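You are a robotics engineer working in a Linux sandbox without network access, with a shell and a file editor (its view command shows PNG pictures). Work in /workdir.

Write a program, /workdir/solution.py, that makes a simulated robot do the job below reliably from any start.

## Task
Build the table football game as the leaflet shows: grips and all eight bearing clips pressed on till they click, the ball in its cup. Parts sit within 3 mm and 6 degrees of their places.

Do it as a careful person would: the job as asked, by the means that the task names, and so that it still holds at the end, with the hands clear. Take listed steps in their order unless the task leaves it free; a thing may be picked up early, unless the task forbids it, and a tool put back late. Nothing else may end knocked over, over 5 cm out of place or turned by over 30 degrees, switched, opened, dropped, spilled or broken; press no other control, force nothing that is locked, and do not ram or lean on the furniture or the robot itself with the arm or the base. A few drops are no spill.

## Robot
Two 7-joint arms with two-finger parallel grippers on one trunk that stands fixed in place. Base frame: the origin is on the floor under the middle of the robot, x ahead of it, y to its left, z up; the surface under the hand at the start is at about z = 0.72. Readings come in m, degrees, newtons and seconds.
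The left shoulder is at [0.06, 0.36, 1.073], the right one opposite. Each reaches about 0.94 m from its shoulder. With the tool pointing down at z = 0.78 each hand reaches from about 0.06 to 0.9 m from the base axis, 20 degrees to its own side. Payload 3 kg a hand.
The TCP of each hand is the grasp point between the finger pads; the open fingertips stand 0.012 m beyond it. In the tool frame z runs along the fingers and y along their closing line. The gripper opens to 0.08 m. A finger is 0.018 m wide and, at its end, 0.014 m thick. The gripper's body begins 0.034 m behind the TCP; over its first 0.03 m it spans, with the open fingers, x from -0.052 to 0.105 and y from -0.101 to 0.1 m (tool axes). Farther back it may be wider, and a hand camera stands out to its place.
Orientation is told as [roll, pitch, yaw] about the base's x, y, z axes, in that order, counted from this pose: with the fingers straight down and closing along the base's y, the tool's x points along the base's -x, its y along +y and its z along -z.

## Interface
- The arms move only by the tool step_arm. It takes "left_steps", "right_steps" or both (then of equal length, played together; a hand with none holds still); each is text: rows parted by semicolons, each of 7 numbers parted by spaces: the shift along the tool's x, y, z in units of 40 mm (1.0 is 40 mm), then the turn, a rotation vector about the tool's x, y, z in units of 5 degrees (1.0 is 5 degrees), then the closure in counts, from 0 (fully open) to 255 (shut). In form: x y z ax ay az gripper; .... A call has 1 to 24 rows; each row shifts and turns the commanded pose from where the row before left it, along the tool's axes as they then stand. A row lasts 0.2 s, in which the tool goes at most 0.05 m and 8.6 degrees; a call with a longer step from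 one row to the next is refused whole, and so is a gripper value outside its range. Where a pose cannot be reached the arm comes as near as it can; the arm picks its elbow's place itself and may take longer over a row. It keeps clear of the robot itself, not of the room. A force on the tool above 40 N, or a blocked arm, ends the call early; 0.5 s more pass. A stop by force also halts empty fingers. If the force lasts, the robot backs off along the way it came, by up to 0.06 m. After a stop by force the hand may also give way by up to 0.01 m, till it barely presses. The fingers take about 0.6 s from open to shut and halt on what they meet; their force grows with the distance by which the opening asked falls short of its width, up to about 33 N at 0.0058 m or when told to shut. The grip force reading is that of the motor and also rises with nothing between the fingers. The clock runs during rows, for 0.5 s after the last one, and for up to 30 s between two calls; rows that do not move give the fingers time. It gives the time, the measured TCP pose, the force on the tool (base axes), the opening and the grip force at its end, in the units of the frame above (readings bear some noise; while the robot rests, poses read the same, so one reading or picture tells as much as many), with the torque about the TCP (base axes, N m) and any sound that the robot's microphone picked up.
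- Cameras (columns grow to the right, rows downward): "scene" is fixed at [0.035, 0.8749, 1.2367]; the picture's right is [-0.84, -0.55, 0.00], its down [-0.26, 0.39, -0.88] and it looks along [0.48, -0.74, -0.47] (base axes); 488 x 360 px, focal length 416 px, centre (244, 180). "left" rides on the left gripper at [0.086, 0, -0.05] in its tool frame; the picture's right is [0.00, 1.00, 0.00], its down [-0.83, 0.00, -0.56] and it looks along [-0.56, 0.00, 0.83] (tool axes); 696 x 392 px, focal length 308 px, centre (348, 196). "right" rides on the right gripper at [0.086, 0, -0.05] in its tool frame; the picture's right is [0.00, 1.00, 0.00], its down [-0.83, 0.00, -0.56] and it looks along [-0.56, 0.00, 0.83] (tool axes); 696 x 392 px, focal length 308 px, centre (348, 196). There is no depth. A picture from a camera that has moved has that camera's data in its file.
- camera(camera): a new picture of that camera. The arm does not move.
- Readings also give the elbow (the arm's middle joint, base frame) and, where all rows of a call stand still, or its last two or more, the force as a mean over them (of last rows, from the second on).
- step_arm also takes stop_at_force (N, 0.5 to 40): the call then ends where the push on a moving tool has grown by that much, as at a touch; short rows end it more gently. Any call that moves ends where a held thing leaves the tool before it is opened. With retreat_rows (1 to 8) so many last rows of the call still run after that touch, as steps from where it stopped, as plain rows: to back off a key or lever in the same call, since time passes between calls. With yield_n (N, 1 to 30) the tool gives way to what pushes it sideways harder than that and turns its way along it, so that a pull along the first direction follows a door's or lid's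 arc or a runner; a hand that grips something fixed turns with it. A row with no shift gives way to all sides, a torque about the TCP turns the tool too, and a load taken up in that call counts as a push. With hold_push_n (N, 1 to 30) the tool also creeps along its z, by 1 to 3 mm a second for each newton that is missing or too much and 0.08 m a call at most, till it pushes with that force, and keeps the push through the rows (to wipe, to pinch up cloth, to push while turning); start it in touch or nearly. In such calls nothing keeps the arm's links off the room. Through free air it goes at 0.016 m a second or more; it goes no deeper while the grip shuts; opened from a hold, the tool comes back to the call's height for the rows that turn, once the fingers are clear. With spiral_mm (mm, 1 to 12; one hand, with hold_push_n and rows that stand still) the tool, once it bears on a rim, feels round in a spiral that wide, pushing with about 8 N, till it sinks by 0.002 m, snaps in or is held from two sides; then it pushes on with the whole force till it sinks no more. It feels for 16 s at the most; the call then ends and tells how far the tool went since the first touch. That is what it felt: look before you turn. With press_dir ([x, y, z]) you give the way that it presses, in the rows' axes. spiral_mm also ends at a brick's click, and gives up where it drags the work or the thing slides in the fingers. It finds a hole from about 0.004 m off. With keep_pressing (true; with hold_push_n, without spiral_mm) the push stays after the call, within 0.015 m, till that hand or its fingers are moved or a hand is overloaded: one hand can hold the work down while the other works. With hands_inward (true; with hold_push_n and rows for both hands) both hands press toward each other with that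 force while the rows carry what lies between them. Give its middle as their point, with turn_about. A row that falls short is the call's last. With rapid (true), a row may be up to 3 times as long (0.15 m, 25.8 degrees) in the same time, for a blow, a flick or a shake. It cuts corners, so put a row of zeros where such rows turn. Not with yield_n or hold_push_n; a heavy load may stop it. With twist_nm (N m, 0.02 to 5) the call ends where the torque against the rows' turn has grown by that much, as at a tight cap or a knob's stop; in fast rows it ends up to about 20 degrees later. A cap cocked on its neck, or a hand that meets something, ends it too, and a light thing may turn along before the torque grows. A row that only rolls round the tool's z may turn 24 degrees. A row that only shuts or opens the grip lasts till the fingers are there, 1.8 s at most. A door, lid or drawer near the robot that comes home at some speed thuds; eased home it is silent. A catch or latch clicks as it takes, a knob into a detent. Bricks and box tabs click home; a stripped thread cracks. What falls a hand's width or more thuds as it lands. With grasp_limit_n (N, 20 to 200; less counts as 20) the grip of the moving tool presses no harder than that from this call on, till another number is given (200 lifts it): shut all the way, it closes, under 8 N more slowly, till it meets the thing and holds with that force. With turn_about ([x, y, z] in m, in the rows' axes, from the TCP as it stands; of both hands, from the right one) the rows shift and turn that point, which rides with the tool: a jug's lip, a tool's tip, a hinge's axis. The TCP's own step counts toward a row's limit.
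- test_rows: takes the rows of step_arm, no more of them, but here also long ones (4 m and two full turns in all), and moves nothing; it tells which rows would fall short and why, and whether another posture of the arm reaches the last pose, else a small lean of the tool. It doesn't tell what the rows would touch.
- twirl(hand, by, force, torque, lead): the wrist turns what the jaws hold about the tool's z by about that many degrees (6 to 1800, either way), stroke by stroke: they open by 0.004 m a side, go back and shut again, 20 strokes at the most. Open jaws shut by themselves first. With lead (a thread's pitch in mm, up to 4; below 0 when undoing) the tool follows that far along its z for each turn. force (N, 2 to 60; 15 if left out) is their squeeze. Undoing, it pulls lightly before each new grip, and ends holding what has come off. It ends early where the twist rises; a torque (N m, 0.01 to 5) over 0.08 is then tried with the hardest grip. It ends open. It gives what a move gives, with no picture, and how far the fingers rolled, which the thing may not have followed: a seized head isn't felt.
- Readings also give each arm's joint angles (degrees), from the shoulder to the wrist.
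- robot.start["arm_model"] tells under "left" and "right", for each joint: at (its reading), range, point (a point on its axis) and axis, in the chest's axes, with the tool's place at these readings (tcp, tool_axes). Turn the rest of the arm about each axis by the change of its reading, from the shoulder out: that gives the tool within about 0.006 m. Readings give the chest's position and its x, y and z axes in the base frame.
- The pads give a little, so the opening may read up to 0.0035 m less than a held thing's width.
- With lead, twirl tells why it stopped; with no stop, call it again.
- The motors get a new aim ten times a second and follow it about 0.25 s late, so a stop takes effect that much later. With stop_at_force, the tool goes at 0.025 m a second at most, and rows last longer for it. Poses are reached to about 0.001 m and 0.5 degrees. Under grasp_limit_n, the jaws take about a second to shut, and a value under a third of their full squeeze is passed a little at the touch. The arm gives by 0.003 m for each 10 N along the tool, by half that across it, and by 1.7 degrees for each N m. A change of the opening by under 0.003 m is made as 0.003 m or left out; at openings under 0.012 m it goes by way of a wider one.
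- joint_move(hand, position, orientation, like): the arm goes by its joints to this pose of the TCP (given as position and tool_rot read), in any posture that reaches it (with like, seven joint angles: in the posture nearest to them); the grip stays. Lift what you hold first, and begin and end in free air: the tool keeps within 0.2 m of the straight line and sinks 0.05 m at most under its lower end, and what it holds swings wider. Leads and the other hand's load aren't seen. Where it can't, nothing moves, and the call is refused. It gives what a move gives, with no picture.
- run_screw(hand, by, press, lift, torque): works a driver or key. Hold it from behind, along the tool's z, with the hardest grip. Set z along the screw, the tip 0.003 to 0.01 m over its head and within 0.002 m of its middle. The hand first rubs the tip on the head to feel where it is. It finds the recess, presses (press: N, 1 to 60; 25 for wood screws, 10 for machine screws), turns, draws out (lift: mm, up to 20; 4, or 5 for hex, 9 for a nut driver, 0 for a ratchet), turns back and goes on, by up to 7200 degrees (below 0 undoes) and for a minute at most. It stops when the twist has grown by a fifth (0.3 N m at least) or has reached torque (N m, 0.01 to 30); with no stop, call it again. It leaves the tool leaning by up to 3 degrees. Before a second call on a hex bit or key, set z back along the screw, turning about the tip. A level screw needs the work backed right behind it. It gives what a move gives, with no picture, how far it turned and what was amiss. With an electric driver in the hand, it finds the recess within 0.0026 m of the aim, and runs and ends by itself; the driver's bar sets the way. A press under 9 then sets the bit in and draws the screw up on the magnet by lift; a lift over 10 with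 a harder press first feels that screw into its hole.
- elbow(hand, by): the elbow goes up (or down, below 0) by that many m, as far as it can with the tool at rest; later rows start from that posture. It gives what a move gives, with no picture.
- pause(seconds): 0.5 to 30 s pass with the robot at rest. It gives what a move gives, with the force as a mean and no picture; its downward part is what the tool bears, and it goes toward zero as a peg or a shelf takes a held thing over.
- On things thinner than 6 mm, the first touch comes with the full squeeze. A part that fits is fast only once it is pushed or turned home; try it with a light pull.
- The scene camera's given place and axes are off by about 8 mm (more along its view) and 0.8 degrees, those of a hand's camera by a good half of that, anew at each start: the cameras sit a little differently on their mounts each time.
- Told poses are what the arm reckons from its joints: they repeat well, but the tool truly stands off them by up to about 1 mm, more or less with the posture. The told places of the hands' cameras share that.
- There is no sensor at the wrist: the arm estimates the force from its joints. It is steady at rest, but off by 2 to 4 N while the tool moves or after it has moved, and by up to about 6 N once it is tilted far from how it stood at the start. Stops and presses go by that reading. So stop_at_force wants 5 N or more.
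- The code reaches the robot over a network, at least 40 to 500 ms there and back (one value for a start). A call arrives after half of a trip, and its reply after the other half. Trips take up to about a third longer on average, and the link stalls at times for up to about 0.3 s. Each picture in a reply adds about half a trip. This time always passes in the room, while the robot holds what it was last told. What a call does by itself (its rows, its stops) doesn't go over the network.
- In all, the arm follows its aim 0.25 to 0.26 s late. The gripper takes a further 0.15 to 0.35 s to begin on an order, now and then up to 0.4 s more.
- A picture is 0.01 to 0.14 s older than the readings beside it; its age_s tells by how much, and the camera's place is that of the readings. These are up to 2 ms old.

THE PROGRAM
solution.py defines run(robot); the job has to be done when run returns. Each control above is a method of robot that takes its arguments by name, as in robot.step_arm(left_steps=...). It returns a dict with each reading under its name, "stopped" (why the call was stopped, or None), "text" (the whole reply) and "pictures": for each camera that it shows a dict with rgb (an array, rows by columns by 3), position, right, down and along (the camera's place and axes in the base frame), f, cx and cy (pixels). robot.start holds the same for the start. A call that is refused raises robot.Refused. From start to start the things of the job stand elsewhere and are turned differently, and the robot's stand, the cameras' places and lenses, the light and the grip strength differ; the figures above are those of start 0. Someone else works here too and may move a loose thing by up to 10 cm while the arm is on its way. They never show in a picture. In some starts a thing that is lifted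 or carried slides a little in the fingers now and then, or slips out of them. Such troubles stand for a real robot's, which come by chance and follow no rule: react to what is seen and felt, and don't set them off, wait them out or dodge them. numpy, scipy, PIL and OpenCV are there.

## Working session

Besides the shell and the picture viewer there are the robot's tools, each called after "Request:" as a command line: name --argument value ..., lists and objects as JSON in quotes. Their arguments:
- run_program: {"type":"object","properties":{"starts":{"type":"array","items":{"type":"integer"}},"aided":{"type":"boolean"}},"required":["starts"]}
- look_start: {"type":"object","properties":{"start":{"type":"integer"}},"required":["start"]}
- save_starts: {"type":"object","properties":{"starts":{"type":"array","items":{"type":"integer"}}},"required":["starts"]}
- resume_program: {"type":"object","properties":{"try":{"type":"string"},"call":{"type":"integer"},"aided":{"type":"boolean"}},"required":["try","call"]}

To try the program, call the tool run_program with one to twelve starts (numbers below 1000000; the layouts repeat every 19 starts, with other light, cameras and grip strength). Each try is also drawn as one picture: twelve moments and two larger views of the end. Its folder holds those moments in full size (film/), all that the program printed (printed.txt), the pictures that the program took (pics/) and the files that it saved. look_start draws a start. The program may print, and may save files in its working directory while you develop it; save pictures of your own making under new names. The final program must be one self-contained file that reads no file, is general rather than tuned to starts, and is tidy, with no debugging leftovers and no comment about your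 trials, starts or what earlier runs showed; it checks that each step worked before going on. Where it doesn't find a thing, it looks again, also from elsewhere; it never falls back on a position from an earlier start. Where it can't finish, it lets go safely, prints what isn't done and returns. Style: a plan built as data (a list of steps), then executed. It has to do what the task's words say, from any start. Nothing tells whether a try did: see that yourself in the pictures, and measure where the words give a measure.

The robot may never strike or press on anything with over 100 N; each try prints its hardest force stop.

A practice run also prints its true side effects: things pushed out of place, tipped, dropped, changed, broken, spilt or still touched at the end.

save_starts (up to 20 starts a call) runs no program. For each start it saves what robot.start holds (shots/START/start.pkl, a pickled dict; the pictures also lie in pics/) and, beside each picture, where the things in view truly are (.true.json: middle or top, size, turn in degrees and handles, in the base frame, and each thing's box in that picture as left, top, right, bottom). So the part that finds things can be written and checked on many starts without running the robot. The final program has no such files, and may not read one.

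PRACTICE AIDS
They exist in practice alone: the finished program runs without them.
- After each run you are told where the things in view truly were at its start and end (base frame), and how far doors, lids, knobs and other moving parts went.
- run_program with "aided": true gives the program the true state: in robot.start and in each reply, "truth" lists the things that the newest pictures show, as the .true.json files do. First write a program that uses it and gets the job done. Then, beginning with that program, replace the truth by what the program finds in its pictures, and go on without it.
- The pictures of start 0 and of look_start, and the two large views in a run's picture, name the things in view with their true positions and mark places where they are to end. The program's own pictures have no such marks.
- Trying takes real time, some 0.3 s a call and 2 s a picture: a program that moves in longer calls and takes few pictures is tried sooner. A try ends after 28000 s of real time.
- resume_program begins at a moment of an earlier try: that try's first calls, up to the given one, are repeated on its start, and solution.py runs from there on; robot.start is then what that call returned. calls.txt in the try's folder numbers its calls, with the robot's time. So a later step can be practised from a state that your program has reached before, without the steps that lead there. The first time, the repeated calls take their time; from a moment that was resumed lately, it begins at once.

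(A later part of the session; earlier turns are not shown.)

Request:
run_program --starts '[500,501,502,503,504,505,506,507,508,509,510,511]'

```text
start 500: the program ran to its end; ended at 1237 s after 833 calls; force stops 0; side effects: none; picture: runs/038_start500/film.png
truly, at the start (base frame, m): table football frame middle [0.596, 0.072, 0.763], turned -90.0 degrees; keeper rod middle [0.69, -0.288, 0.763], turned 90.0 degrees; striker rod middle [0.75, -0.288, 0.763], turned -90.0 degrees; red goal middle [0.779, -0.082, 0.744], turned 61.0 degrees; striker rod middle [0.69, 0.408, 0.763], turned 90.0 degrees; keeper rod middle [0.75, 0.408, 0.763], turned -90.0 degrees; blue goal middle [0.533, 0.225, 0.744], turned -81.0 degrees; game ball middle [0.584, 0.506, 0.73], turned 5.0 degrees; rod grip middle [0.639, -0.118, 0.73], turned -173.0 degrees; rod grip middle [0.463, -0.232, 0.73], turned 122.0 degrees; bearing clip middle [0.581, -0.185, 0.729], turned 48.0 degrees; bearing clip middle [0.6, -0.396, 0.729], turned 167.0 degrees; bearing clip middle [0.524, -0.419, 0.729], turned -49.0 degrees; rod grip middle [0.615, 0.348, 0.73], turned -16.0 degrees; rod grip middle [0.547, 0.37, 0.73], turned -23.0 degrees; bearing clip middle [0.546, 0.459, 0.729], turned -173.0 degrees
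truly, at the end (base frame, m): table football frame middle [0.596, 0.072, 0.763], turned -90.0 degrees; keeper rod middle [0.496, 0.056, 0.771], turned 0.0 degrees; striker rod middle [0.63, 0.055, 0.771], turned 179.0 degrees; red goal middle [0.444, 0.069, 0.757], turned 89.0 degrees; striker rod middle [0.563, 0.083, 0.771], turned 0.0 degrees; keeper rod middle [0.696, 0.081, 0.771], turned 0.0 degrees; blue goal middle [0.748, 0.068, 0.757], turned -90.0 degrees; game ball middle [0.597, 0.159, 0.811], turned -128.0 degrees; rod grip middle [0.629, -0.084, 0.782], turned 178.0 degrees; rod grip middle [0.494, -0.083, 0.782], turned 0.0 degrees; bearing clip middle [0.631, 0.159, 0.796], turned -90.0 degrees; bearing clip middle [0.495, -0.022, 0.796], turned 90.0 degrees; bearing clip middle [0.561, -0.022, 0.796], turned 89.0 degrees; bearing clip middle [0.629, -0.023, 0.796], turned -90.0 degrees; rod grip middle [0.564, 0.222, 0.782], turned 180.0 degrees; rod grip middle [0.697, 0.22, 0.782], turned 0.0 degrees
The game is built.

start 501: the program ran to its end; ended at 1420 s after 962 calls; force stops 1, the hardest at 40 N; side effects: none; picture: runs/038_start501/film.png
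truly, at the start (base frame, m): table football frame middle [0.62, 0.064, 0.763], turned -90.0 degrees; keeper rod middle [0.69, -0.288, 0.763], turned 90.0 degrees; striker rod middle [0.75, -0.288, 0.763], turned -90.0 degrees; red goal middle [0.548, -0.154, 0.744], turned 155.0 degrees; striker rod middle [0.69, 0.408, 0.763], turned 90.0 degrees; keeper rod middle [0.75, 0.408, 0.763], turned -90.0 degrees; blue goal middle [0.606, 0.28, 0.744], turned -41.0 degrees; game ball middle [0.518, 0.298, 0.73], turned -121.0 degrees; rod grip middle [0.613, -0.252, 0.73], turned 128.0 degrees; rod grip middle [0.526, -0.295, 0.73], turned 174.0 degrees; bearing clip middle [0.583, -0.074, 0.729], turned -14.0 degrees; bearing clip middle [0.48, -0.225, 0.729], turned 143.0 degrees; bearing clip middle [0.455, -0.28, 0.729], turned -124.0 degrees; bearing clip middle [0.64, -0.405, 0.729], turned 48.0 degrees; rod grip middle [0.527, 0.395, 0.73], turned -45.0 degrees; rod grip middle [0.466, 0.368, 0.73], turned -32.0 degrees
truly, at the end (base frame, m): table football frame middle [0.624, 0.064, 0.763], turned -90.0 degrees; keeper rod middle [0.524, 0.048, 0.771], turned 180.0 degrees; striker rod middle [0.658, 0.048, 0.771], turned 2.0 degrees; red goal middle [0.472, 0.061, 0.757], turned 90.0 degrees; striker rod middle [0.59, 0.074, 0.771], turned -143.0 degrees; keeper rod middle [0.725, 0.074, 0.771], turned 0.0 degrees; blue goal middle [0.776, 0.061, 0.757], turned -90.0 degrees; game ball middle [0.625, 0.152, 0.811], turned 148.0 degrees; rod grip middle [0.525, -0.091, 0.782], turned 180.0 degrees; rod grip middle [0.658, -0.091, 0.782], turned 0.0 degrees; bearing clip middle [0.59, -0.03, 0.796], turned 90.0 degrees; bearing clip middle [0.524,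 -0.03, 0.796], turned 90.0 degrees; bearing clip middle [0.658, -0.03, 0.796], turned -90.0 degrees; bearing clip middle [0.724, -0.03, 0.796], turned -90.0 degrees; rod grip middle [0.59, 0.213, 0.782], turned -179.0 degrees; rod grip middle [0.724, 0.213, 0.782], turned 180.0 degrees
make room: the clip has slipped out
press blue grip on the blue striker rod: the left hand fell short by 1 mm (stopped in row 3 (left hand): the held thing left the tool; the commanded pose is now the measured one)
The game is built.

start 502: the program ran to its end; ended at 2263 s after 1487 calls; force stops 1, the hardest at 40 N; side effects: none; picture: runs/038_start502/film.png
truly, at the start (base frame, m): table football frame middle [0.667, 0.011, 0.763], turned -90.0 degrees; keeper rod middle [0.69, -0.338, 0.763], turned 90.0 degrees; striker rod middle [0.75, -0.338, 0.763], turned -90.0 degrees; red goal middle [0.69, -0.138, 0.744], turned 29.0 degrees; striker rod middle [0.69, 0.358, 0.763], turned 90.0 degrees; keeper rod middle [0.75, 0.358, 0.763], turned -90.0 degrees; blue goal middle [0.551, 0.211, 0.744], turned -21.0 degrees; game ball middle [0.487, 0.513, 0.73], turned -177.0 degrees; rod grip middle [0.564, -0.306, 0.73], turned 110.0 degrees; rod grip middle [0.631, -0.289, 0.73], turned 145.0 degrees; bearing clip middle [0.534, -0.39, 0.729], turned -68.0 degrees; bearing clip middle [0.484, -0.441, 0.729], turned -45.0 degrees; bearing clip middle [0.827, -0.156, 0.729], turned -49.0 degrees; bearing clip middle [0.577, -0.126, 0.729], turned 31.0 degrees; rod grip middle [0.605, 0.294, 0.73], turned -34.0 degrees; rod grip middle [0.578, 0.414, 0.73], turned 0.0 degrees
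truly, at the end (base frame, m): table football frame middle [0.631, 0.01, 0.763], turned -89.0 degrees; keeper rod middle [0.531, -0.007, 0.771], turned 1.0 degrees; striker rod middle [0.665, -0.005, 0.771], turned 176.0 degrees; red goal middle [0.479, 0.003, 0.757], turned 91.0 degrees; striker rod middle [0.597, 0.02, 0.771], turned -174.0 degrees; keeper rod middle [0.73, 0.021, 0.771], turned -179.0 degrees; blue goal middle [0.783, 0.009, 0.757], turned -89.0 degrees; game ball middle [0.629, 0.097, 0.811], turned -46.0 degrees; rod grip middle [0.668, -0.144, 0.782], turned 3.0 degrees; rod grip middle [0.534, -0.146, 0.782], turned 1.0 degrees; bearing clip middle [0.599, -0.085, 0.796], turned -89.0 degrees; bearing clip middle [0.667, -0.084, 0.796], turned -88.0 degrees; bearing clip middle [0.729, 0.099, 0.796], turned 91.0 degrees; bearing clip middle [0.533, -0.087, 0.796], turned -89.0 degrees; rod grip middle [0.594, 0.159, 0.782], turned 1.0 degrees; rod grip middle [0.728, 0.16, 0.782], turned -179.0 degrees
lower red goal: the fingers did not shut on the goal as they should
lower red goal: the right hand fell short by 1 mm (stopped in row 3 (right hand): the held thing left the tool; the commanded pose is now the measured one)
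lower blue goal: the goal does not go in
press clip on the blue striker rod at the cup's wall: the clip did not click
press clip on the blue striker rod at the cup's wall: the left hand fell short by 18 mm (None)
straighten rods: the men do not stay upright
straighten rods: the men do not stay upright
The game is built.

start 503: the program ran to its end; ended at 1345 s after 799 calls; force stops 0; side effects: none; picture: runs/038_start503/film.png
truly, at the start (base frame, m): table football frame middle [0.673, 0.038, 0.763], turned -96.0 degrees; keeper rod middle [0.74, -0.288, 0.763], turned 90.0 degrees; striker rod middle [0.8, -0.288, 0.763], turned -90.0 degrees; red goal middle [0.576, -0.157, 0.744], turned -144.0 degrees; striker rod middle [0.74, 0.408, 0.763], turned 90.0 degrees; keeper rod middle [0.8, 0.408, 0.763], turned -90.0 degrees; blue goal middle [0.594, 0.358, 0.744], turned -108.0 degrees; game ball middle [0.785, 0.218, 0.73], turned 99.0 degrees; rod grip middle [0.653, -0.223, 0.73], turned 154.0 degrees; rod grip middle [0.607, -0.306, 0.73], turned 141.0 degrees; bearing clip middle [0.491, -0.257, 0.729], turned -133.0 degrees; bearing clip middle [0.503, -0.115, 0.729], turned 132.0 degrees; bearing clip middle [0.651, -0.373, 0.729], turned -117.0 degrees; bearing clip middle [0.735, -0.118, 0.729], turned -140.0 degrees; rod grip middle [0.646, 0.249, 0.73], turned -36.0 degrees; rod grip middle [0.686, 0.403, 0.73], turned -16.0 degrees
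truly, at the end (base frame, m): table football frame middle [0.675, 0.038, 0.763], turned -96.0 degrees; keeper rod middle [0.574, 0.034, 0.771], turned 174.0 degrees; striker rod middle [0.707, 0.02, 0.771], turned -5.0 degrees; red goal middle [0.523, 0.052, 0.757], turned 84.0 degrees; striker rod middle [0.642, 0.052, 0.771], turned -8.0 degrees; keeper rod middle [0.775, 0.038, 0.771], turned -6.0 degrees; blue goal middle [0.825, 0.018, 0.757], turned -97.0 degrees; game ball middle [0.685, 0.126, 0.811], turned 4.0 degrees; rod grip middle [0.559, -0.105, 0.782], turned -6.0 degrees; rod grip middle [0.691, -0.118, 0.782], turned -6.0 degrees; bearing clip middle [0.565, -0.045, 0.796], turned -96.0 degrees; bearing clip middle [0.65, 0.129, 0.796], turned -96.0 degrees; bearing clip middle [0.698, -0.059, 0.796], turned -96.0 degrees; bearing clip middle [0.63, -0.052, 0.796], turned 84.0 degrees; rod grip middle [0.657, 0.19, 0.782], turned 174.0 degrees; rod grip middle [0.79, 0.176, 0.782], turned 174.0 degrees
lower blue goal: the fingers did not shut on the goal as they should
The game is built.

start 504: the program ran to its end; ended at 1234 s after 800 calls; force stops 1, the hardest at 40 N; side effects: none; picture: runs/038_start504/film.png
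truly, at the start (base frame, m): table football frame middle [0.548, -0.055, 0.763], turned -86.0 degrees; keeper rod middle [0.59, -0.388, 0.763], turned 90.0 degrees; striker rod middle [0.65, -0.388, 0.763], turned -90.0 degrees; red goal middle [0.438, -0.254, 0.744], turned 177.0 degrees; striker rod middle [0.59, 0.308, 0.763], turned 90.0 degrees; keeper rod middle [0.65, 0.308, 0.763], turned -90.0 degrees; blue goal middle [0.738, 0.201, 0.744], turned -160.0 degrees; game ball middle [0.382, 0.149, 0.73], turned -84.0 degrees; rod grip middle [0.522, -0.345, 0.73], turned 146.0 degrees; rod grip middle [0.438, -0.327, 0.73], turned 168.0 degrees; bearing clip middle [0.331, -0.138, 0.729], turned -55.0 degrees; bearing clip middle [0.466, -0.204, 0.729], turned 7.0 degrees; bearing clip middle [0.33, -0.208, 0.729], turned 119.0 degrees; bearing clip middle [0.398, -0.449, 0.729], turned 52.0 degrees; rod grip middle [0.479, 0.26, 0.73], turned -44.0 degrees; rod grip middle [0.495, 0.367, 0.73], turned -34.0 degrees
truly, at the end (base frame, m): table football frame middle [0.548, -0.055, 0.763], turned -86.0 degrees; keeper rod middle [0.45, -0.078, 0.771], turned -176.0 degrees; striker rod middle [0.583, -0.07, 0.771], turned -178.0 degrees; red goal middle [0.397, -0.068, 0.757], turned 94.0 degrees; striker rod middle [0.514, -0.049, 0.771], turned -176.0 degrees; keeper rod middle [0.648, -0.039, 0.771], turned -176.0 degrees; blue goal middle [0.701, -0.049, 0.757], turned -86.0 degrees; game ball middle [0.543, 0.032, 0.811], turned -173.0 degrees; rod grip middle [0.591, -0.208, 0.782], turned -177.0 degrees; rod grip middle [0.459, -0.216, 0.782], turned -176.0 degrees; bearing clip middle [0.643, 0.039, 0.796], turned 93.0 degrees; bearing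 clip middle [0.52, -0.151, 0.796], turned 94.0 degrees; bearing clip middle [0.454, -0.155, 0.796], turned 94.0 degrees; bearing clip middle [0.588, -0.147, 0.796], turned 94.0 degrees; rod grip middle [0.505, 0.09, 0.782], turned 3.0 degrees; rod grip middle [0.639, 0.099, 0.782], turned 4.0 degrees
The game is built.

start 505: the program ran to its end; ended at 1668 s after 1027 calls; force stops 0; side effects: none; picture: runs/038_start505/film.png
truly, at the start (base frame, m): table football frame middle [0.598, -0.045, 0.763], turned 88.0 degrees; keeper rod middle [0.69, -0.388, 0.763], turned 90.0 degrees; striker rod middle [0.75, -0.388, 0.763], turned -90.0 degrees; red goal middle [0.543, -0.463, 0.744], turned 114.0 degrees; striker rod middle [0.69, 0.308, 0.763], turned 90.0 degrees; keeper rod middle [0.75, 0.308, 0.763], turned -90.0 degrees; blue goal middle [0.52, 0.277, 0.744], turned -106.0 degrees; game ball middle [0.635, 0.149, 0.73], turned -104.0 degrees; rod grip middle [0.6, -0.286, 0.73], turned 120.0 degrees; rod grip middle [0.609, -0.435, 0.73], turned 118.0 degrees; bearing clip middle [0.468, -0.325, 0.729], turned 91.0 degrees; bearing clip middle [0.522, -0.292, 0.729], turned 142.0 degrees; bearing clip middle [0.631, -0.218, 0.729], turned -132.0 degrees; rod grip middle [0.595, 0.214, 0.73], turned -38.0 degrees; rod grip middle [0.599, 0.331, 0.73], turned -19.0 degrees; bearing clip middle [0.545, 0.124, 0.729], turned 1.0 degrees
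truly, at the end (base frame, m): table football frame middle [0.598, -0.045, 0.763], turned 89.0 degrees; keeper rod middle [0.698, -0.032, 0.771], turned -1.0 degrees; striker rod middle [0.565, -0.028, 0.771], turned -2.0 degrees; red goal middle [0.75, -0.045, 0.757], turned -91.0 degrees; striker rod middle [0.631, -0.056, 0.771], turned 13.0 degrees; keeper rod middle [0.498, -0.052, 0.771], turned -1.0 degrees; blue goal middle [0.446, -0.038, 0.757], turned 88.0 degrees; game ball middle [0.595, -0.133, 0.811], turned -108.0 degrees; bearing clip middle [0.562, -0.132, 0.796], turned -91.0 degrees; bearing clip middle [0.696, -0.135, 0.796], turned 88.0 degrees; bearing clip middle [0.634, 0.048, 0.796], turned 88.0 degrees; bearing clip middle [0.63, -0.134, 0.796], turned 89.0 degrees; rod grip middle [0.494, -0.191, 0.782], turned -1.0 degrees; rod grip middle [0.628, -0.195, 0.782], turned 178.0 degrees; bearing clip middle [0.566, 0.05, 0.796], turned 88.0 degrees; bearing clip middle [0.5, 0.052, 0.796], turned 88.0 degrees
The game is built.

start 506: the program ran to its end; ended at 1376 s after 857 calls; force stops 0; side effects: none; picture: runs/038_start506/film.png
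truly, at the start (base frame, m): table football frame middle [0.447, 0.027, 0.763], turned 89.0 degrees; keeper rod middle [0.54, -0.338, 0.763], turned 90.0 degrees; striker rod middle [0.6, -0.338, 0.763], turned -90.0 degrees; red goal middle [0.66, -0.024, 0.744], turned 97.0 degrees; striker rod middle [0.54, 0.358, 0.763], turned 90.0 degrees; keeper rod middle [0.6, 0.358, 0.763], turned -90.0 degrees; blue goal middle [0.309, 0.296, 0.744], turned -79.0 degrees; rod grip middle [0.32, -0.273, 0.73], turned 131.0 degrees; rod grip middle [0.488, -0.315, 0.73], turned 174.0 degrees; bearing clip middle [0.534, -0.137, 0.729], turned -58.0 degrees; bearing clip middle [0.43, -0.122, 0.729], turned -153.0 degrees; bearing clip middle [0.371, -0.14, 0.729], turned 70.0 degrees; bearing clip middle [0.355, -0.358, 0.729], turned -97.0 degrees; rod grip middle [0.46, 0.455, 0.73], turned -50.0 degrees; bearing clip middle [0.35, 0.477, 0.729], turned 11.0 degrees; bearing clip middle [0.3, 0.201, 0.729], turned 4.0 degrees
truly, at the end (base frame, m): table football frame middle [0.448, 0.028, 0.763], turned 89.0 degrees; keeper rod middle [0.548, 0.043, 0.771], turned 179.0 degrees; striker rod middle [0.413, 0.045, 0.771], turned 179.0 degrees; red goal middle [0.6, 0.029, 0.757], turned -91.0 degrees; striker rod middle [0.481, 0.018, 0.771], turned 179.0 degrees; keeper rod middle [0.348, 0.021, 0.771], turned 179.0 degrees; blue goal middle [0.296, 0.034, 0.757], turned 89.0 degrees; game ball middle [0.447, -0.059, 0.811], turned -178.0 degrees; rod grip middle [0.416, 0.184, 0.782], turned -1.0 degrees; rod grip middle [0.551, 0.182, 0.782], turned -1.0 degrees; bearing clip middle [0.48, -0.06, 0.796], turned 89.0 degrees; bearing clip middle [0.546, -0.061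, 0.796], turned 89.0 degrees; bearing clip middle [0.349, 0.124, 0.796], turned -91.0 degrees; bearing clip middle [0.346, -0.058, 0.796], turned -91.0 degrees; rod grip middle [0.346, -0.118, 0.782], turned -1.0 degrees; rod grip middle [0.479, -0.121, 0.782], turned 1.0 degrees
press blue grip on the blue keeper rod: joint_move was refused: it found no way there; nothing moved
The game is built.

start 507: the program ran to its end; ended at 1813 s after 1066 calls; force stops 0; side effects: none; picture: runs/038_start507/film.png
truly, at the start (base frame, m): table football frame middle [0.639, 0.001, 0.763], turned -87.0 degrees; keeper rod middle [0.69, -0.338, 0.763], turned 90.0 degrees; striker rod middle [0.75, -0.338, 0.763], turned -90.0 degrees; red goal middle [0.821, -0.154, 0.744], turned 100.0 degrees; striker rod middle [0.69, 0.358, 0.763], turned 90.0 degrees; keeper rod middle [0.75, 0.358, 0.763], turned -90.0 degrees; blue goal middle [0.679, 0.165, 0.744], turned 161.0 degrees; game ball middle [0.591, 0.485, 0.73], turned -80.0 degrees; rod grip middle [0.56, -0.239, 0.73], turned 172.0 degrees; rod grip middle [0.62, -0.36, 0.73], turned 159.0 degrees; bearing clip middle [0.568, -0.148, 0.729], turned 164.0 degrees; bearing clip middle [0.731, -0.154, 0.729], turned 84.0 degrees; bearing clip middle [0.426, -0.252, 0.729], turned 16.0 degrees; bearing clip middle [0.457, -0.15, 0.729], turned -129.0 degrees; rod grip middle [0.569, 0.331, 0.73], turned -66.0 degrees; rod grip middle [0.502, 0.305, 0.73], turned -41.0 degrees
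truly, at the end (base frame, m): table football frame middle [0.639, 0.002, 0.763], turned -87.0 degrees; keeper rod middle [0.541, -0.02, 0.771], turned 3.0 degrees; striker rod middle [0.674, -0.015, 0.771], turned 3.0 degrees; red goal middle [0.488, -0.008, 0.757], turned 93.0 degrees; striker rod middle [0.605, 0.009, 0.771], turned 3.0 degrees; keeper rod middle [0.739, 0.018, 0.771], turned -177.0 degrees; blue goal middle [0.791, 0.005, 0.757], turned -87.0 degrees; game ball middle [0.634, 0.089, 0.811], turned -166.0 degrees; rod grip middle [0.547, -0.159, 0.782], turned 3.0 degrees; rod grip middle [0.68, -0.153, 0.782], turned -177.0 degrees; bearing clip middle [0.544, -0.097, 0.796], turned -87.0 degrees; bearing clip middle [0.61, -0.094, 0.796], turned -87.0 degrees; bearing clip middle [0.743, -0.088, 0.796], turned -87.0 degrees; bearing clip middle [0.677, -0.091, 0.796], turned -87.0 degrees; rod grip middle [0.732, 0.156, 0.782], turned 3.0 degrees; rod grip middle [0.598, 0.148, 0.782], turned -177.0 degrees
make room: the clip has slipped out
The game is built.

start 508: the program ran to its end; ended at 1595 s after 890 calls; force stops 0; side effects: none; picture: runs/038_start508/film.png
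truly, at the start (base frame, m): table football frame middle [0.606, -0.079, 0.763], turned -91.0 degrees; keeper rod middle [0.69, -0.438, 0.763], turned 90.0 degrees; striker rod middle [0.75, -0.438, 0.763], turned -90.0 degrees; red goal middle [0.739, -0.236, 0.744], turned 3.0 degrees; striker rod middle [0.69, 0.258, 0.763], turned 90.0 degrees; keeper rod middle [0.75, 0.258, 0.763], turned -90.0 degrees; blue goal middle [0.549, 0.093, 0.744], turned 164.0 degrees; game ball middle [0.458, 0.189, 0.73], turned -148.0 degrees; rod grip middle [0.601, -0.396, 0.73], turned 177.0 degrees; rod grip middle [0.527, -0.513, 0.73], turned 122.0 degrees; bearing clip middle [0.818, -0.266, 0.729], turned 90.0 degrees; bearing clip middle [0.484, -0.277, 0.729], turned -170.0 degrees; bearing clip middle [0.652, -0.256, 0.729], turned -72.0 degrees; bearing clip middle [0.58, -0.458, 0.729], turned 142.0 degrees; rod grip middle [0.625, 0.216, 0.73], turned -47.0 degrees; rod grip middle [0.569, 0.176, 0.73], turned -44.0 degrees
truly, at the end (base frame, m): table football frame middle [0.603, -0.078, 0.763], turned -91.0 degrees; keeper rod middle [0.503, -0.094, 0.771], turned -1.0 degrees; striker rod middle [0.637, -0.097, 0.771], turned 7.0 degrees; red goal middle [0.451, -0.08, 0.757], turned 89.0 degrees; striker rod middle [0.57, -0.069, 0.771], turned -9.0 degrees; keeper rod middle [0.703, -0.071, 0.771], turned 179.0 degrees; blue goal middle [0.755, -0.083, 0.757], turned -91.0 degrees; game ball middle [0.604, 0.009, 0.811], turned -152.0 degrees; rod grip middle [0.635, -0.236, 0.782], turned -1.0 degrees; rod grip middle [0.501, -0.233, 0.782], turned -1.0 degrees; bearing clip middle [0.638, 0.009, 0.796], turned -91.0 degrees; bearing clip middle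 [0.502, -0.172, 0.796], turned 89.0 degrees; bearing clip middle [0.568, -0.172, 0.796], turned 89.0 degrees; bearing clip middle [0.636, -0.173, 0.796], turned -91.0 degrees; rod grip middle [0.705, 0.068, 0.782], turned 179.0 degrees; rod grip middle [0.571, 0.07, 0.782], turned -1.0 degrees
The game is built.

start 509: the program ran to its end; ended at 2216 s after 1144 calls; force stops 0; side effects: none; picture: runs/038_start509/film.png
truly, at the start (base frame, m): table football frame middle [0.478, -0.113, 0.763], turned -91.0 degrees; keeper rod middle [0.54, -0.438, 0.763], turned 90.0 degrees; striker rod middle [0.6, -0.438, 0.763], turned -90.0 degrees; red goal middle [0.657, -0.278, 0.744], turned -72.0 degrees; striker rod middle [0.54, 0.258, 0.763], turned 90.0 degrees; keeper rod middle [0.6, 0.258, 0.763], turned -90.0 degrees; blue goal middle [0.663, 0.23, 0.744], turned -136.0 degrees; game ball middle [0.293, 0.366, 0.73], turned 71.0 degrees; rod grip middle [0.334, -0.337, 0.73], turned -174.0 degrees; rod grip middle [0.402, -0.529, 0.73], turned 111.0 degrees; bearing clip middle [0.437, 0.025, 0.729], turned 69.0 degrees; bearing clip middle [0.468, -0.374, 0.729], turned -69.0 degrees; bearing clip middle [0.44, -0.317, 0.729], turned -121.0 degrees; bearing clip middle [0.317, -0.467, 0.729], turned 4.0 degrees; rod grip middle [0.487, 0.24, 0.73], turned -29.0 degrees; rod grip middle [0.461, 0.344, 0.73], turned 1.0 degrees
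truly, at the end (base frame, m): table football frame middle [0.475, -0.114, 0.763], turned -91.0 degrees; keeper rod middle [0.375, -0.13, 0.771], turned -1.0 degrees; striker rod middle [0.508, -0.131, 0.771], turned 179.0 degrees; red goal middle [0.323, -0.115, 0.757], turned 89.0 degrees; striker rod middle [0.44, -0.105, 0.771], turned 179.0 degrees; keeper rod middle [0.575, -0.107, 0.771], turned 179.0 degrees; blue goal middle [0.627, -0.12, 0.757], turned -91.0 degrees; game ball middle [0.477, -0.027, 0.811], turned 70.0 degrees; rod grip middle [0.372, -0.269, 0.782], turned -1.0 degrees; rod grip middle [0.506, -0.27, 0.782], turned -1.0 degrees; bearing clip middle [0.574, -0.21, 0.796], turned -91.0 degrees; bearing clip middle [0.374, -0.207, 0.796], turned 89.0 degrees; bearing clip middle [0.44, -0.208, 0.796], turned -91.0 degrees; bearing clip middle [0.508, -0.209, 0.796], turned 89.0 degrees; rod grip middle [0.578, 0.032, 0.782], turned 179.0 degrees; rod grip middle [0.443, 0.034, 0.782], turned -2.0 degrees
lower red goal: the goal does not go in
lower blue goal: the left arm was stopped: stopped (left hand): the held thing left the tool; the commanded pose is now the measured one
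lower blue goal: the left hand fell short by 1 mm (stopped in row 3 (left hand): the held thing left the tool; the commanded pose is now the measured one)
press blue grip on the blue keeper rod: the left arm was stopped: stopped (left hand): the held thing left the tool; the commanded pose is now the measured one
The game is built.

start 510: the program ran to its end; ended at 1526 s after 865 calls; force stops 0; side effects: none; picture: runs/038_start510/film.png
truly, at the start (base frame, m): table football frame middle [0.545, -0.003, 0.763], turned -102.0 degrees; keeper rod middle [0.59, -0.388, 0.763], turned 90.0 degrees; striker rod middle [0.65, -0.388, 0.763], turned -90.0 degrees; red goal middle [0.361, -0.436, 0.744], turned 130.0 degrees; striker rod middle [0.59, 0.308, 0.763], turned 90.0 degrees; keeper rod middle [0.65, 0.308, 0.763], turned -90.0 degrees; blue goal middle [0.387, 0.201, 0.744], turned 2.0 degrees; game ball middle [0.465, 0.455, 0.73], turned 139.0 degrees; rod grip middle [0.536, -0.282, 0.73], turned 164.0 degrees; rod grip middle [0.537, -0.42, 0.73], turned 173.0 degrees; bearing clip middle [0.376, -0.186, 0.729], turned 137.0 degrees; bearing clip middle [0.451, -0.227, 0.729], turned -36.0 degrees; bearing clip middle [0.433, -0.408, 0.729], turned -121.0 degrees; bearing clip middle [0.564, -0.208, 0.729], turned -156.0 degrees; rod grip middle [0.542, 0.227, 0.73], turned -46.0 degrees; rod grip middle [0.504, 0.354, 0.73], turned -32.0 degrees
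truly, at the end (base frame, m): table football frame middle [0.544, -0.002, 0.763], turned -102.0 degrees; keeper rod middle [0.442, 0.004, 0.771], turned -12.0 degrees; striker rod middle [0.573, -0.026, 0.771], turned 137.0 degrees; red goal middle [0.394, 0.027, 0.757], turned 78.0 degrees; striker rod middle [0.513, 0.016, 0.771], turned -12.0 degrees; keeper rod middle [0.644, -0.014, 0.771], turned 168.0 degrees; blue goal middle [0.692, -0.036, 0.757], turned -102.0 degrees; game ball middle [0.562, 0.084, 0.811], turned -60.0 degrees; rod grip middle [0.413, -0.132, 0.782], turned 168.0 degrees; rod grip middle [0.544, -0.162, 0.782], turned -12.0 degrees; bearing clip middle [0.426, -0.073, 0.796], turned 78.0 degrees; bearing clip middle [0.491, -0.087, 0.796], turned 78.0 degrees; bearing clip middle [0.595, 0.077, 0.796], turned -102.0 degrees; rod grip middle [0.542, 0.152, 0.782], turned -12.0 degrees; bearing clip middle [0.464, 0.105, 0.796], turned 78.0 degrees; bearing clip middle [0.529, 0.091, 0.796], turned -102.0 degrees
The game is built.

start 511: the program ran to its end; ended at 1176 s after 770 calls; force stops 0; side effects: none; picture: runs/038_start511/film.png
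truly, at the start (base frame, m): table football frame middle [0.57, 0.011, 0.763], turned -78.0 degrees; keeper rod middle [0.64, -0.338, 0.763], turned 90.0 degrees; striker rod middle [0.7, -0.338, 0.763], turned -90.0 degrees; red goal middle [0.552, -0.285, 0.744], turned -61.0 degrees; striker rod middle [0.64, 0.358, 0.763], turned 90.0 degrees; keeper rod middle [0.7, 0.358, 0.763], turned -90.0 degrees; blue goal middle [0.796, 0.248, 0.744], turned -71.0 degrees; rod grip middle [0.476, -0.198, 0.73], turned 114.0 degrees; rod grip middle [0.476, -0.352, 0.73], turned 167.0 degrees; bearing clip middle [0.576, -0.213, 0.729], turned 74.0 degrees; bearing clip middle [0.419, -0.417, 0.729], turned 147.0 degrees; bearing clip middle [0.767, -0.171, 0.729], turned -98.0 degrees; bearing clip middle [0.456, -0.279, 0.729], turned 0.0 degrees; rod grip middle [0.548, 0.315, 0.73], turned -38.0 degrees; rod grip middle [0.525, 0.41, 0.73], turned -27.0 degrees; bearing clip middle [0.398, 0.304, 0.729], turned 85.0 degrees
truly, at the end (base frame, m): table football frame middle [0.571, 0.011, 0.763], turned -78.0 degrees; keeper rod middle [0.477, -0.027, 0.771], turned 12.0 degrees; striker rod middle [0.607, 0.003, 0.771], turned -168.0 degrees; red goal middle [0.423, -0.024, 0.757], turned 102.0 degrees; striker rod middle [0.536, 0.011, 0.771], turned -152.0 degrees; keeper rod middle [0.667, 0.042, 0.771], turned -168.0 degrees; blue goal middle [0.721, 0.04, 0.757], turned -78.0 degrees; game ball middle [0.553, 0.098, 0.811], turned 117.0 degrees; rod grip middle [0.506, -0.162, 0.782], turned 12.0 degrees; rod grip middle [0.637, -0.133, 0.782], turned 12.0 degrees; bearing clip middle [0.558, -0.088, 0.796], turned 102.0 degrees; bearing clip middle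 [0.586, 0.104, 0.796], turned -78.0 degrees; bearing clip middle [0.493, -0.102, 0.796], turned -78.0 degrees; rod grip middle [0.506, 0.147, 0.782], turned 12.0 degrees; rod grip middle [0.638, 0.178, 0.782], turned -168.0 degrees; bearing clip middle [0.519, 0.09, 0.796], turned 102.0 degrees
The game is built.
```

```bash
cd /workdir; cmp solution.py dev/solution_038.py && echo same; cat dev/endcheck.py; cat dev/mont.py; ls runs/038_start500 runs/038_start500/pics | tail -20
```

```text
same
"""measures rods (slide, lean) and clips in the last pictures of unaided runs: endcheck.py run start x y yaw"""
import sys,glob,json; sys.path.insert(0,'/workdir/dev')
from off import *
def pics(folder,last):
    for f in sorted(glob.glob(f'/workdir/runs/{folder}/pics/*.json'),key=lambda f:int(f.split('/')[-1].split('_')[0]))[-last:]:
        d=json.load(open(f)); d['rgb']=cv2.imread(f[:-4]+'png')[:,:,::-1]; yield f.split('/')[-1][:-5],d
BUILT=[Thing(s.kind,s.team,seats(s)[0]) for s in PLAN if s.kind and s.kind!='ball']
class R: start=pickle.load(open('/workdir/shots/0/start.pkl','rb')); Refused=Exception
def measure(folder,T0,last=14):
    shop=Builder(R); shop.built=dict(enumerate(BUILT)); shop.frame=Thing('frame','',T0); out=[]
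    for name,d in pics(folder,last):
        v=View(d,np.eye(4),[]); shop.frame.T=T0
        r=fit([v],shop.frame.shape,T0,spread(6,6,1,2),(20,14,10,7,5,3,2,2),shop.game()[1:])
        if r.score<0.55 or r.count<250: continue
        shop.frame.T=r.T; rods={}
        for rod in SLOTS:
            seat=r.T@rod_seat(*rod); q=shop.fit_rod(model(*rod),seat,v); t=twist(inv(seat)@q.T); rods[rod]=(t[1]*1000,t[4]/DEG,q.score,q.count,q.T)
        out.append((name,v,r,rods))
    return shop,out
if __name__=='__main__':
    x,y,yaw=map(float,sys.argv[2:5]); shop,out=measure(sys.argv[1],shift(x/1000,y/1000,TABLE)@turn('z',yaw+90)@shift(y=-0.0034),int(sys.argv[5]))
    for name,v,r,rods in out: print(name,f'{r.score:.2f}',' | '.join(f'{k[1][0]}{k[0][0]} {a:5.1f}mm {b:5.1f}deg {c:.2f} {n:3d}' for k,(a,b,c,n,_) in rods.items()))
import cv2,numpy as np,sys,glob
def mont(files,out,cols=2,scale=1.0,rot=True,gamma=0.75,crop=None):
    ims=[]
    for f in files:
        im=cv2.imread(f) if isinstance(f,str) else f
        if rot: im=im[::-1,::-1]
        if crop: im=im[crop[1]:crop[3],crop[0]:crop[2]]
        im=(255*(im/255.)**gamma).astype(np.uint8)
        im=cv2.resize(im,None,fx=scale,fy=scale,interpolation=cv2.INTER_CUBIC)
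        if isinstance(f,str): cv2.putText(im,f.split('/')[-1],(5,15),0,0.5,(0,255,255),1)
        ims.append(im)
    H=max(i.shape[0] for i in ims);W=max(i.shape[1] for i in ims)
    ims=[cv2.copyMakeBorder(i,0,H-i.shape[0],0,W-i.shape[1],0) for i in ims]
    while len(ims)%cols: ims.append(ims[0]*0)
    cv2.imwrite(out,np.vstack([np.hstack(ims[i:i+cols]) for i in range(0,len(ims),cols)]))
if __name__=='__main__':
    mont(sys.argv[4:],sys.argv[1],int(sys.argv[2]),float(sys.argv[3]))
844_left.json
844_left.png
849_left.json
849_left.png
855_left.json
855_left.png
859_left.json
859_left.png
862_left.json
862_left.png
865_left.json
865_left.png
876_left.json
876_left.png
879_left.json
879_left.png
882_left.json
882_left.png
885_left.json
885_left.png
```

```bash
cd /workdir && export OMP_NUM_THREADS=1 OPENBLAS_NUM_THREADS=1; while read s x y a; do echo "== $s"; python dev/endcheck.py 038_start$s $x $y $a 4 2>&1 | tail -8; done <<EOF
500 596 72 -90
501 624 64 -90
502 631 10 -89
503 675 38 -96
504 548 -55 -86
505 598 -45 89
506 448 28 89
507 639 2 -87
508 603 -78 -91
509 475 -114 -91
510 544 -2 -102
511 571 11 -78
EOF
```

```text
== 500
876_left 0.90 rk   0.2mm   1.5deg 0.86  95 | bs   1.0mm  -0.1deg 0.83 244 | rs   0.0mm   0.0deg 0.78 277 | bk   0.1mm  -4.1deg 0.69  95
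879_left 0.90 rk   0.6mm  -1.5deg 0.76  80 | bs   0.8mm  -0.2deg 0.77 294 | rs   0.0mm   0.1deg 0.82 242 | bk   0.2mm  -4.4deg 0.78 108
882_left 0.90 rk   0.4mm   0.2deg 0.74 124 | bs   0.5mm  -0.2deg 0.85 231 | rs   0.7mm   0.4deg 0.81 144 | bk  -0.3mm  -3.4deg 0.81 122
885_left 0.87 rk   0.9mm   1.4deg 0.84 118 | bs   0.4mm  -0.1deg 0.81 146 | rs   0.3mm   0.1deg 0.88 224 | bk   0.0mm  -4.3deg 0.73 120
== 501
1008_left 0.91 rk   0.7mm  -4.0deg 0.79 117 | bs  -0.2mm   0.1deg 0.84 221 | rs   0.7mm  -0.1deg 0.82 137 | bk  -0.2mm  -3.1deg 0.78 120
1011_left 0.91 rk   0.9mm  -3.0deg 0.84 124 | bs  -0.4mm   0.3deg 0.78 140 | rs   0.3mm   0.1deg 0.85 217 | bk   0.1mm  -4.1deg 0.71 119
1014_left 0.89 rk   0.7mm  -4.0deg 0.87  94 | bs   0.1mm   0.0deg 0.84 235 | rs   0.1mm   0.0deg 0.77 273 | bk  -0.1mm  -4.5deg 0.65  96
1017_left 0.92 rk   0.5mm  -4.3deg 0.69  86 | bs   0.2mm   0.0deg 0.76 278 | rs   0.2mm   0.0deg 0.80 233 | bk   0.3mm  -4.2deg 0.75 101
== 502
1539_right 0.88 rk  -2.1mm  -0.6deg 0.69  92 | bs   1.4mm   0.1deg 0.74 293 | rs  -1.5mm   0.1deg 0.82 251 | bk  -0.3mm   3.6deg 0.83  99
1544_left 0.91 rk  -1.5mm   0.7deg 0.73 124 | bs   0.3mm  -0.2deg 0.84 226 | rs  -0.1mm  -0.9deg 0.77 154 | bk  -1.4mm   3.3deg 0.77 126
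1548_left 0.91 rk  -0.8mm   1.9deg 0.79 122 | bs   0.1mm   1.1deg 0.78 202 | rs  -0.4mm  -0.4deg 0.81 237 | bk  -0.9mm   1.7deg 0.60 120
1551_left 0.94 rk  -1.0mm   2.8deg 0.86  76 | bs   0.6mm   0.5deg 0.80 255 | rs  -0.7mm  -0.1deg 0.76 290 | bk  -1.2mm   0.7deg 0.57  88
== 503
846_left 0.89 rk  -0.0mm  -2.5deg 0.79 121 | bs  -0.0mm   0.1deg 0.85 219 | rs  -0.6mm   0.3deg 0.84 140 | bk   0.4mm  -1.8deg 0.82 120
849_left 0.91 rk   0.4mm  -1.6deg 0.84 119 | bs  -0.1mm   0.2deg 0.85 139 | rs  -0.9mm  -0.1deg 0.86 227 | bk   0.6mm  -2.8deg 0.69 122
852_left 0.92 rk  -0.6mm  -2.9deg 0.86 100 | bs   0.4mm   0.1deg 0.83 240 | rs  -1.3mm  -0.0deg 0.80 278 | bk   0.6mm  -3.1deg 0.73  88
855_left 0.93 rk  -0.1mm  -3.2deg 0.73  88 | bs   0.3mm  -0.0deg 0.79 284 | rs  -1.1mm   0.0deg 0.83 239 | bk   1.0mm  -1.6deg 0.83  67
== 504
844_right 0.82 rk  -0.4mm  -1.8deg 0.71 120 | bs  -0.6mm  -0.2deg 0.81 235 | rs  -0.6mm  -0.4deg 0.77 142 | bk   0.7mm   1.4deg 0.77 127
848_right 0.83 rk  -0.8mm  -0.8deg 0.83 119 | bs  -0.7mm   0.3deg 0.77 144 | rs  -0.2mm  -0.3deg 0.84 233 | bk   0.2mm  -0.4deg 0.66 118
851_right 0.89 rk  -0.6mm  -0.9deg 0.78  82 | bs  -0.9mm   0.3deg 0.80 255 | rs   0.1mm  -0.1deg 0.72 296 | bk   0.4mm  -1.7deg 0.56  76
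854_right 0.83 rk  -0.1mm  -2.3deg 0.66  76 | bs  -1.1mm  -0.0deg 0.72 299 | rs   0.2mm   0.3deg 0.77 258 | bk   0.5mm   1.7deg 0.78  81
== 505
1077_right 0.81 rk   0.0mm  -1.8deg 0.68 117 | bs  -0.4mm  -0.3deg 0.81 228 | rs   0.8mm   0.3deg 0.75 146 | bk  -0.7mm   2.7deg 0.83 122
1080_right 0.82 rk   0.4mm  -0.5deg 0.82 117 | bs  -0.9mm   1.1deg 0.77 197 | rs   0.5mm  -0.2deg 0.82 240 | bk  -0.2mm   1.3deg 0.64 126
1083_right 0.86 rk   0.2mm  -2.1deg 0.71 103 | bs  -0.1mm   0.3deg 0.79 254 | rs   0.2mm  -0.2deg 0.75 288 | bk  -0.2mm   0.4deg 0.52  86
1086_right 0.91 rk   0.1mm  -2.3deg 0.71  81 | bs  -0.0mm  -0.1deg 0.66 296 | rs   0.1mm   0.2deg 0.81 249 | bk  -0.7mm   3.3deg 0.75  96
== 506
904_left 0.92 rk   0.5mm   0.2deg 0.71 122 | bs   0.0mm  -0.2deg 0.83 235 | rs  -1.2mm  -0.2deg 0.84 147 | bk  -0.2mm  -1.2deg 0.82 115
907_left 0.92 rk  -0.1mm   1.2deg 0.79 125 | bs   0.3mm  -0.4deg 0.79 146 | rs  -0.9mm  -0.3deg 0.81 229 | bk  -0.3mm  -2.2deg 0.70 119
910_left 0.92 rk   0.0mm   2.0deg 0.80  94 | bs  -0.1mm   0.3deg 0.80 247 | rs  -0.6mm  -0.1deg 0.76 295 | bk  -0.4mm  -2.9deg 0.70  72
913_left 0.96 rk   0.2mm  -1.4deg 0.73  92 | bs  -0.3mm  -0.1deg 0.76 290 | rs  -0.8mm   0.3deg 0.83 243 | bk  -0.7mm  -2.7deg 0.76 102
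== 507
1113_right 0.92 rk   0.1mm   1.8deg 0.78 117 | bs  -0.4mm  -0.1deg 0.84 228 | rs   0.7mm   0.3deg 0.83 144 | bk   1.7mm   0.8deg 0.78 123
1116_right 0.88 rk  -0.3mm   2.9deg 0.80 126 | bs  -0.4mm   0.2deg 0.78 144 | rs   0.9mm  -0.0deg 0.84 225 | bk   1.4mm  -0.1deg 0.71 123
1119_right 0.89 rk  -0.3mm   3.4deg 0.86  99 | bs  -0.5mm   0.1deg 0.81 248 | rs   1.1mm   0.5deg 0.75 286 | bk   2.1mm  -1.1deg 0.63  84
1124_left 0.95 rk   1.4mm  -0.2deg 0.80  81 | bs  -1.5mm   0.2deg 0.79 298 | rs   2.1mm   0.0deg 0.85 246 | bk   1.1mm   1.5deg 0.82  78
== 508
941_right 0.79 rk   0.3mm   1.2deg 0.75 122 | bs   0.3mm  -0.1deg 0.84 250 | rs   0.1mm  -0.4deg 0.83 156 | bk   0.1mm   2.9deg 0.81 131
944_right 0.80 rk   0.0mm   2.4deg 0.87 131 | bs   0.3mm   0.3deg 0.83 156 | rs   0.7mm  -0.0deg 0.87 246 | bk  -0.2mm   1.5deg 0.67 119
947_right 0.82 rk   0.3mm   2.7deg 0.85 101 | bs  -0.3mm   0.1deg 0.82 264 | rs   1.0mm   0.2deg 0.75 309 | bk   0.2mm  -2.3deg 0.61  66
950_right 0.82 rk   0.4mm   0.0deg 0.79  76 | bs  -0.3mm   0.1deg 0.78 299 | rs   0.8mm   0.1deg 0.83 261 | bk  -0.1mm   3.5deg 0.84 107
== 509
1198_right 0.88 rk   0.7mm   0.5deg 0.71 121 | bs  -0.5mm   2.6deg 0.85 224 | rs  -0.5mm  -2.1deg 0.84 184 | bk  -0.7mm   2.0deg 0.72 122
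1201_right 0.90 rk   0.3mm   1.2deg 0.83 114 | bs  -0.8mm   3.4deg 0.78 191 | rs  -0.3mm  -1.1deg 0.82 215 | bk  -1.3mm   1.2deg 0.66 124
1204_right 0.90 rk   1.0mm   1.3deg 0.82  68 | bs  -0.6mm   2.6deg 0.80 240 | rs   0.0mm  -0.7deg 0.75 268 | bk  -0.5mm  -3.1deg 0.58  91
1207_right 0.89 rk   0.6mm  -0.3deg 0.69 104 | bs  -0.8mm   2.6deg 0.81 275 | rs  -0.0mm  -1.0deg 0.85 230 | bk  -1.0mm   2.5deg 0.81  94
== 510
909_right 0.78 rk  -1.2mm  -0.0deg 0.73 121 | bs   1.7mm  -1.0deg 0.82 250 | rs   0.5mm  -0.1deg 0.83 157 | bk  -0.5mm   0.8deg 0.80 130
914_left 0.88 rk   0.2mm   1.1deg 0.82 127 | bs  -0.1mm  -1.0deg 0.82 149 | rs   2.3mm  -0.0deg 0.84 225 | bk  -1.7mm  -0.5deg 0.68 123
917_left 0.92 rk  -0.1mm   1.3deg 0.85  94 | bs   0.5mm  -0.8deg 0.82 253 | rs   1.8mm   0.1deg 0.77 287 | bk  -1.8mm  -1.5deg 0.67  89
923_right 0.81 rk  -1.0mm  -1.9deg 0.71  74 | bs   1.2mm  -0.7deg 0.74 306 | rs   1.0mm   0.2deg 0.78 264 | bk  -0.9mm   1.5deg 0.83 101
== 511
809_left 0.87 rk   1.0mm   1.6deg 0.77 116 | bs  -2.5mm   0.1deg 0.87 209 | rs   0.2mm  -0.3deg 0.88 134 | bk  -0.9mm   2.2deg 0.74 116
814_right 0.92 rk  -0.4mm   2.5deg 0.81 127 | bs  -0.5mm  -0.0deg 0.78 143 | rs  -1.6mm  -0.3deg 0.85 223 | bk   0.1mm   1.3deg 0.67 120
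817_right 0.94 rk  -0.2mm   3.0deg 0.82  99 | bs  -1.4mm   0.2deg 0.83 246 | rs  -1.1mm  -0.0deg 0.76 286 | bk   0.4mm  -1.6deg 0.54  83
822_left 0.92 rk   1.2mm   0.0deg 0.77  90 | bs  -2.0mm   0.2deg 0.79 276 | rs  -0.4mm  -0.2deg 0.83 228 | bk  -0.4mm   3.0deg 0.84  86
```

```bash
cd /workdir
mk(){ out=$1; shift; fs=""; for s in "$@"; do l=$(ls runs/038_start$s/pics/*.png | sort -t/ -k4 -n | tail -4); fs="$fs $(echo "$l" | head -1) $(echo "$l" | tail -1)"; done; python dev/mont.py $out 2 1.0 $fs; echo $fs; }
mk /tmp/a.png 500 501 502 503; mk /tmp/b.png 504 505 506 507; mk /tmp/c.png 508 509 510 511
```

```text
runs/038_start500/pics/876_left.png runs/038_start500/pics/885_left.png runs/038_start501/pics/1008_left.png runs/038_start501/pics/1017_left.png runs/038_start502/pics/1539_right.png runs/038_start502/pics/1551_left.png runs/038_start503/pics/846_left.png runs/038_start503/pics/855_left.png
runs/038_start504/pics/844_right.png runs/038_start504/pics/854_right.png runs/038_start505/pics/1077_right.png runs/038_start505/pics/1086_right.png runs/038_start506/pics/904_left.png runs/038_start506/pics/913_left.png runs/038_start507/pics/1113_right.png runs/038_start507/pics/1124_left.png
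runs/038_start508/pics/941_right.png runs/038_start508/pics/950_right.png runs/038_start509/pics/1198_right.png runs/038_start509/pics/1207_right.png runs/038_start510/pics/909_right.png runs/038_start510/pics/923_right.png runs/038_start511/pics/809_left.png runs/038_start511/pics/822_left.png
```

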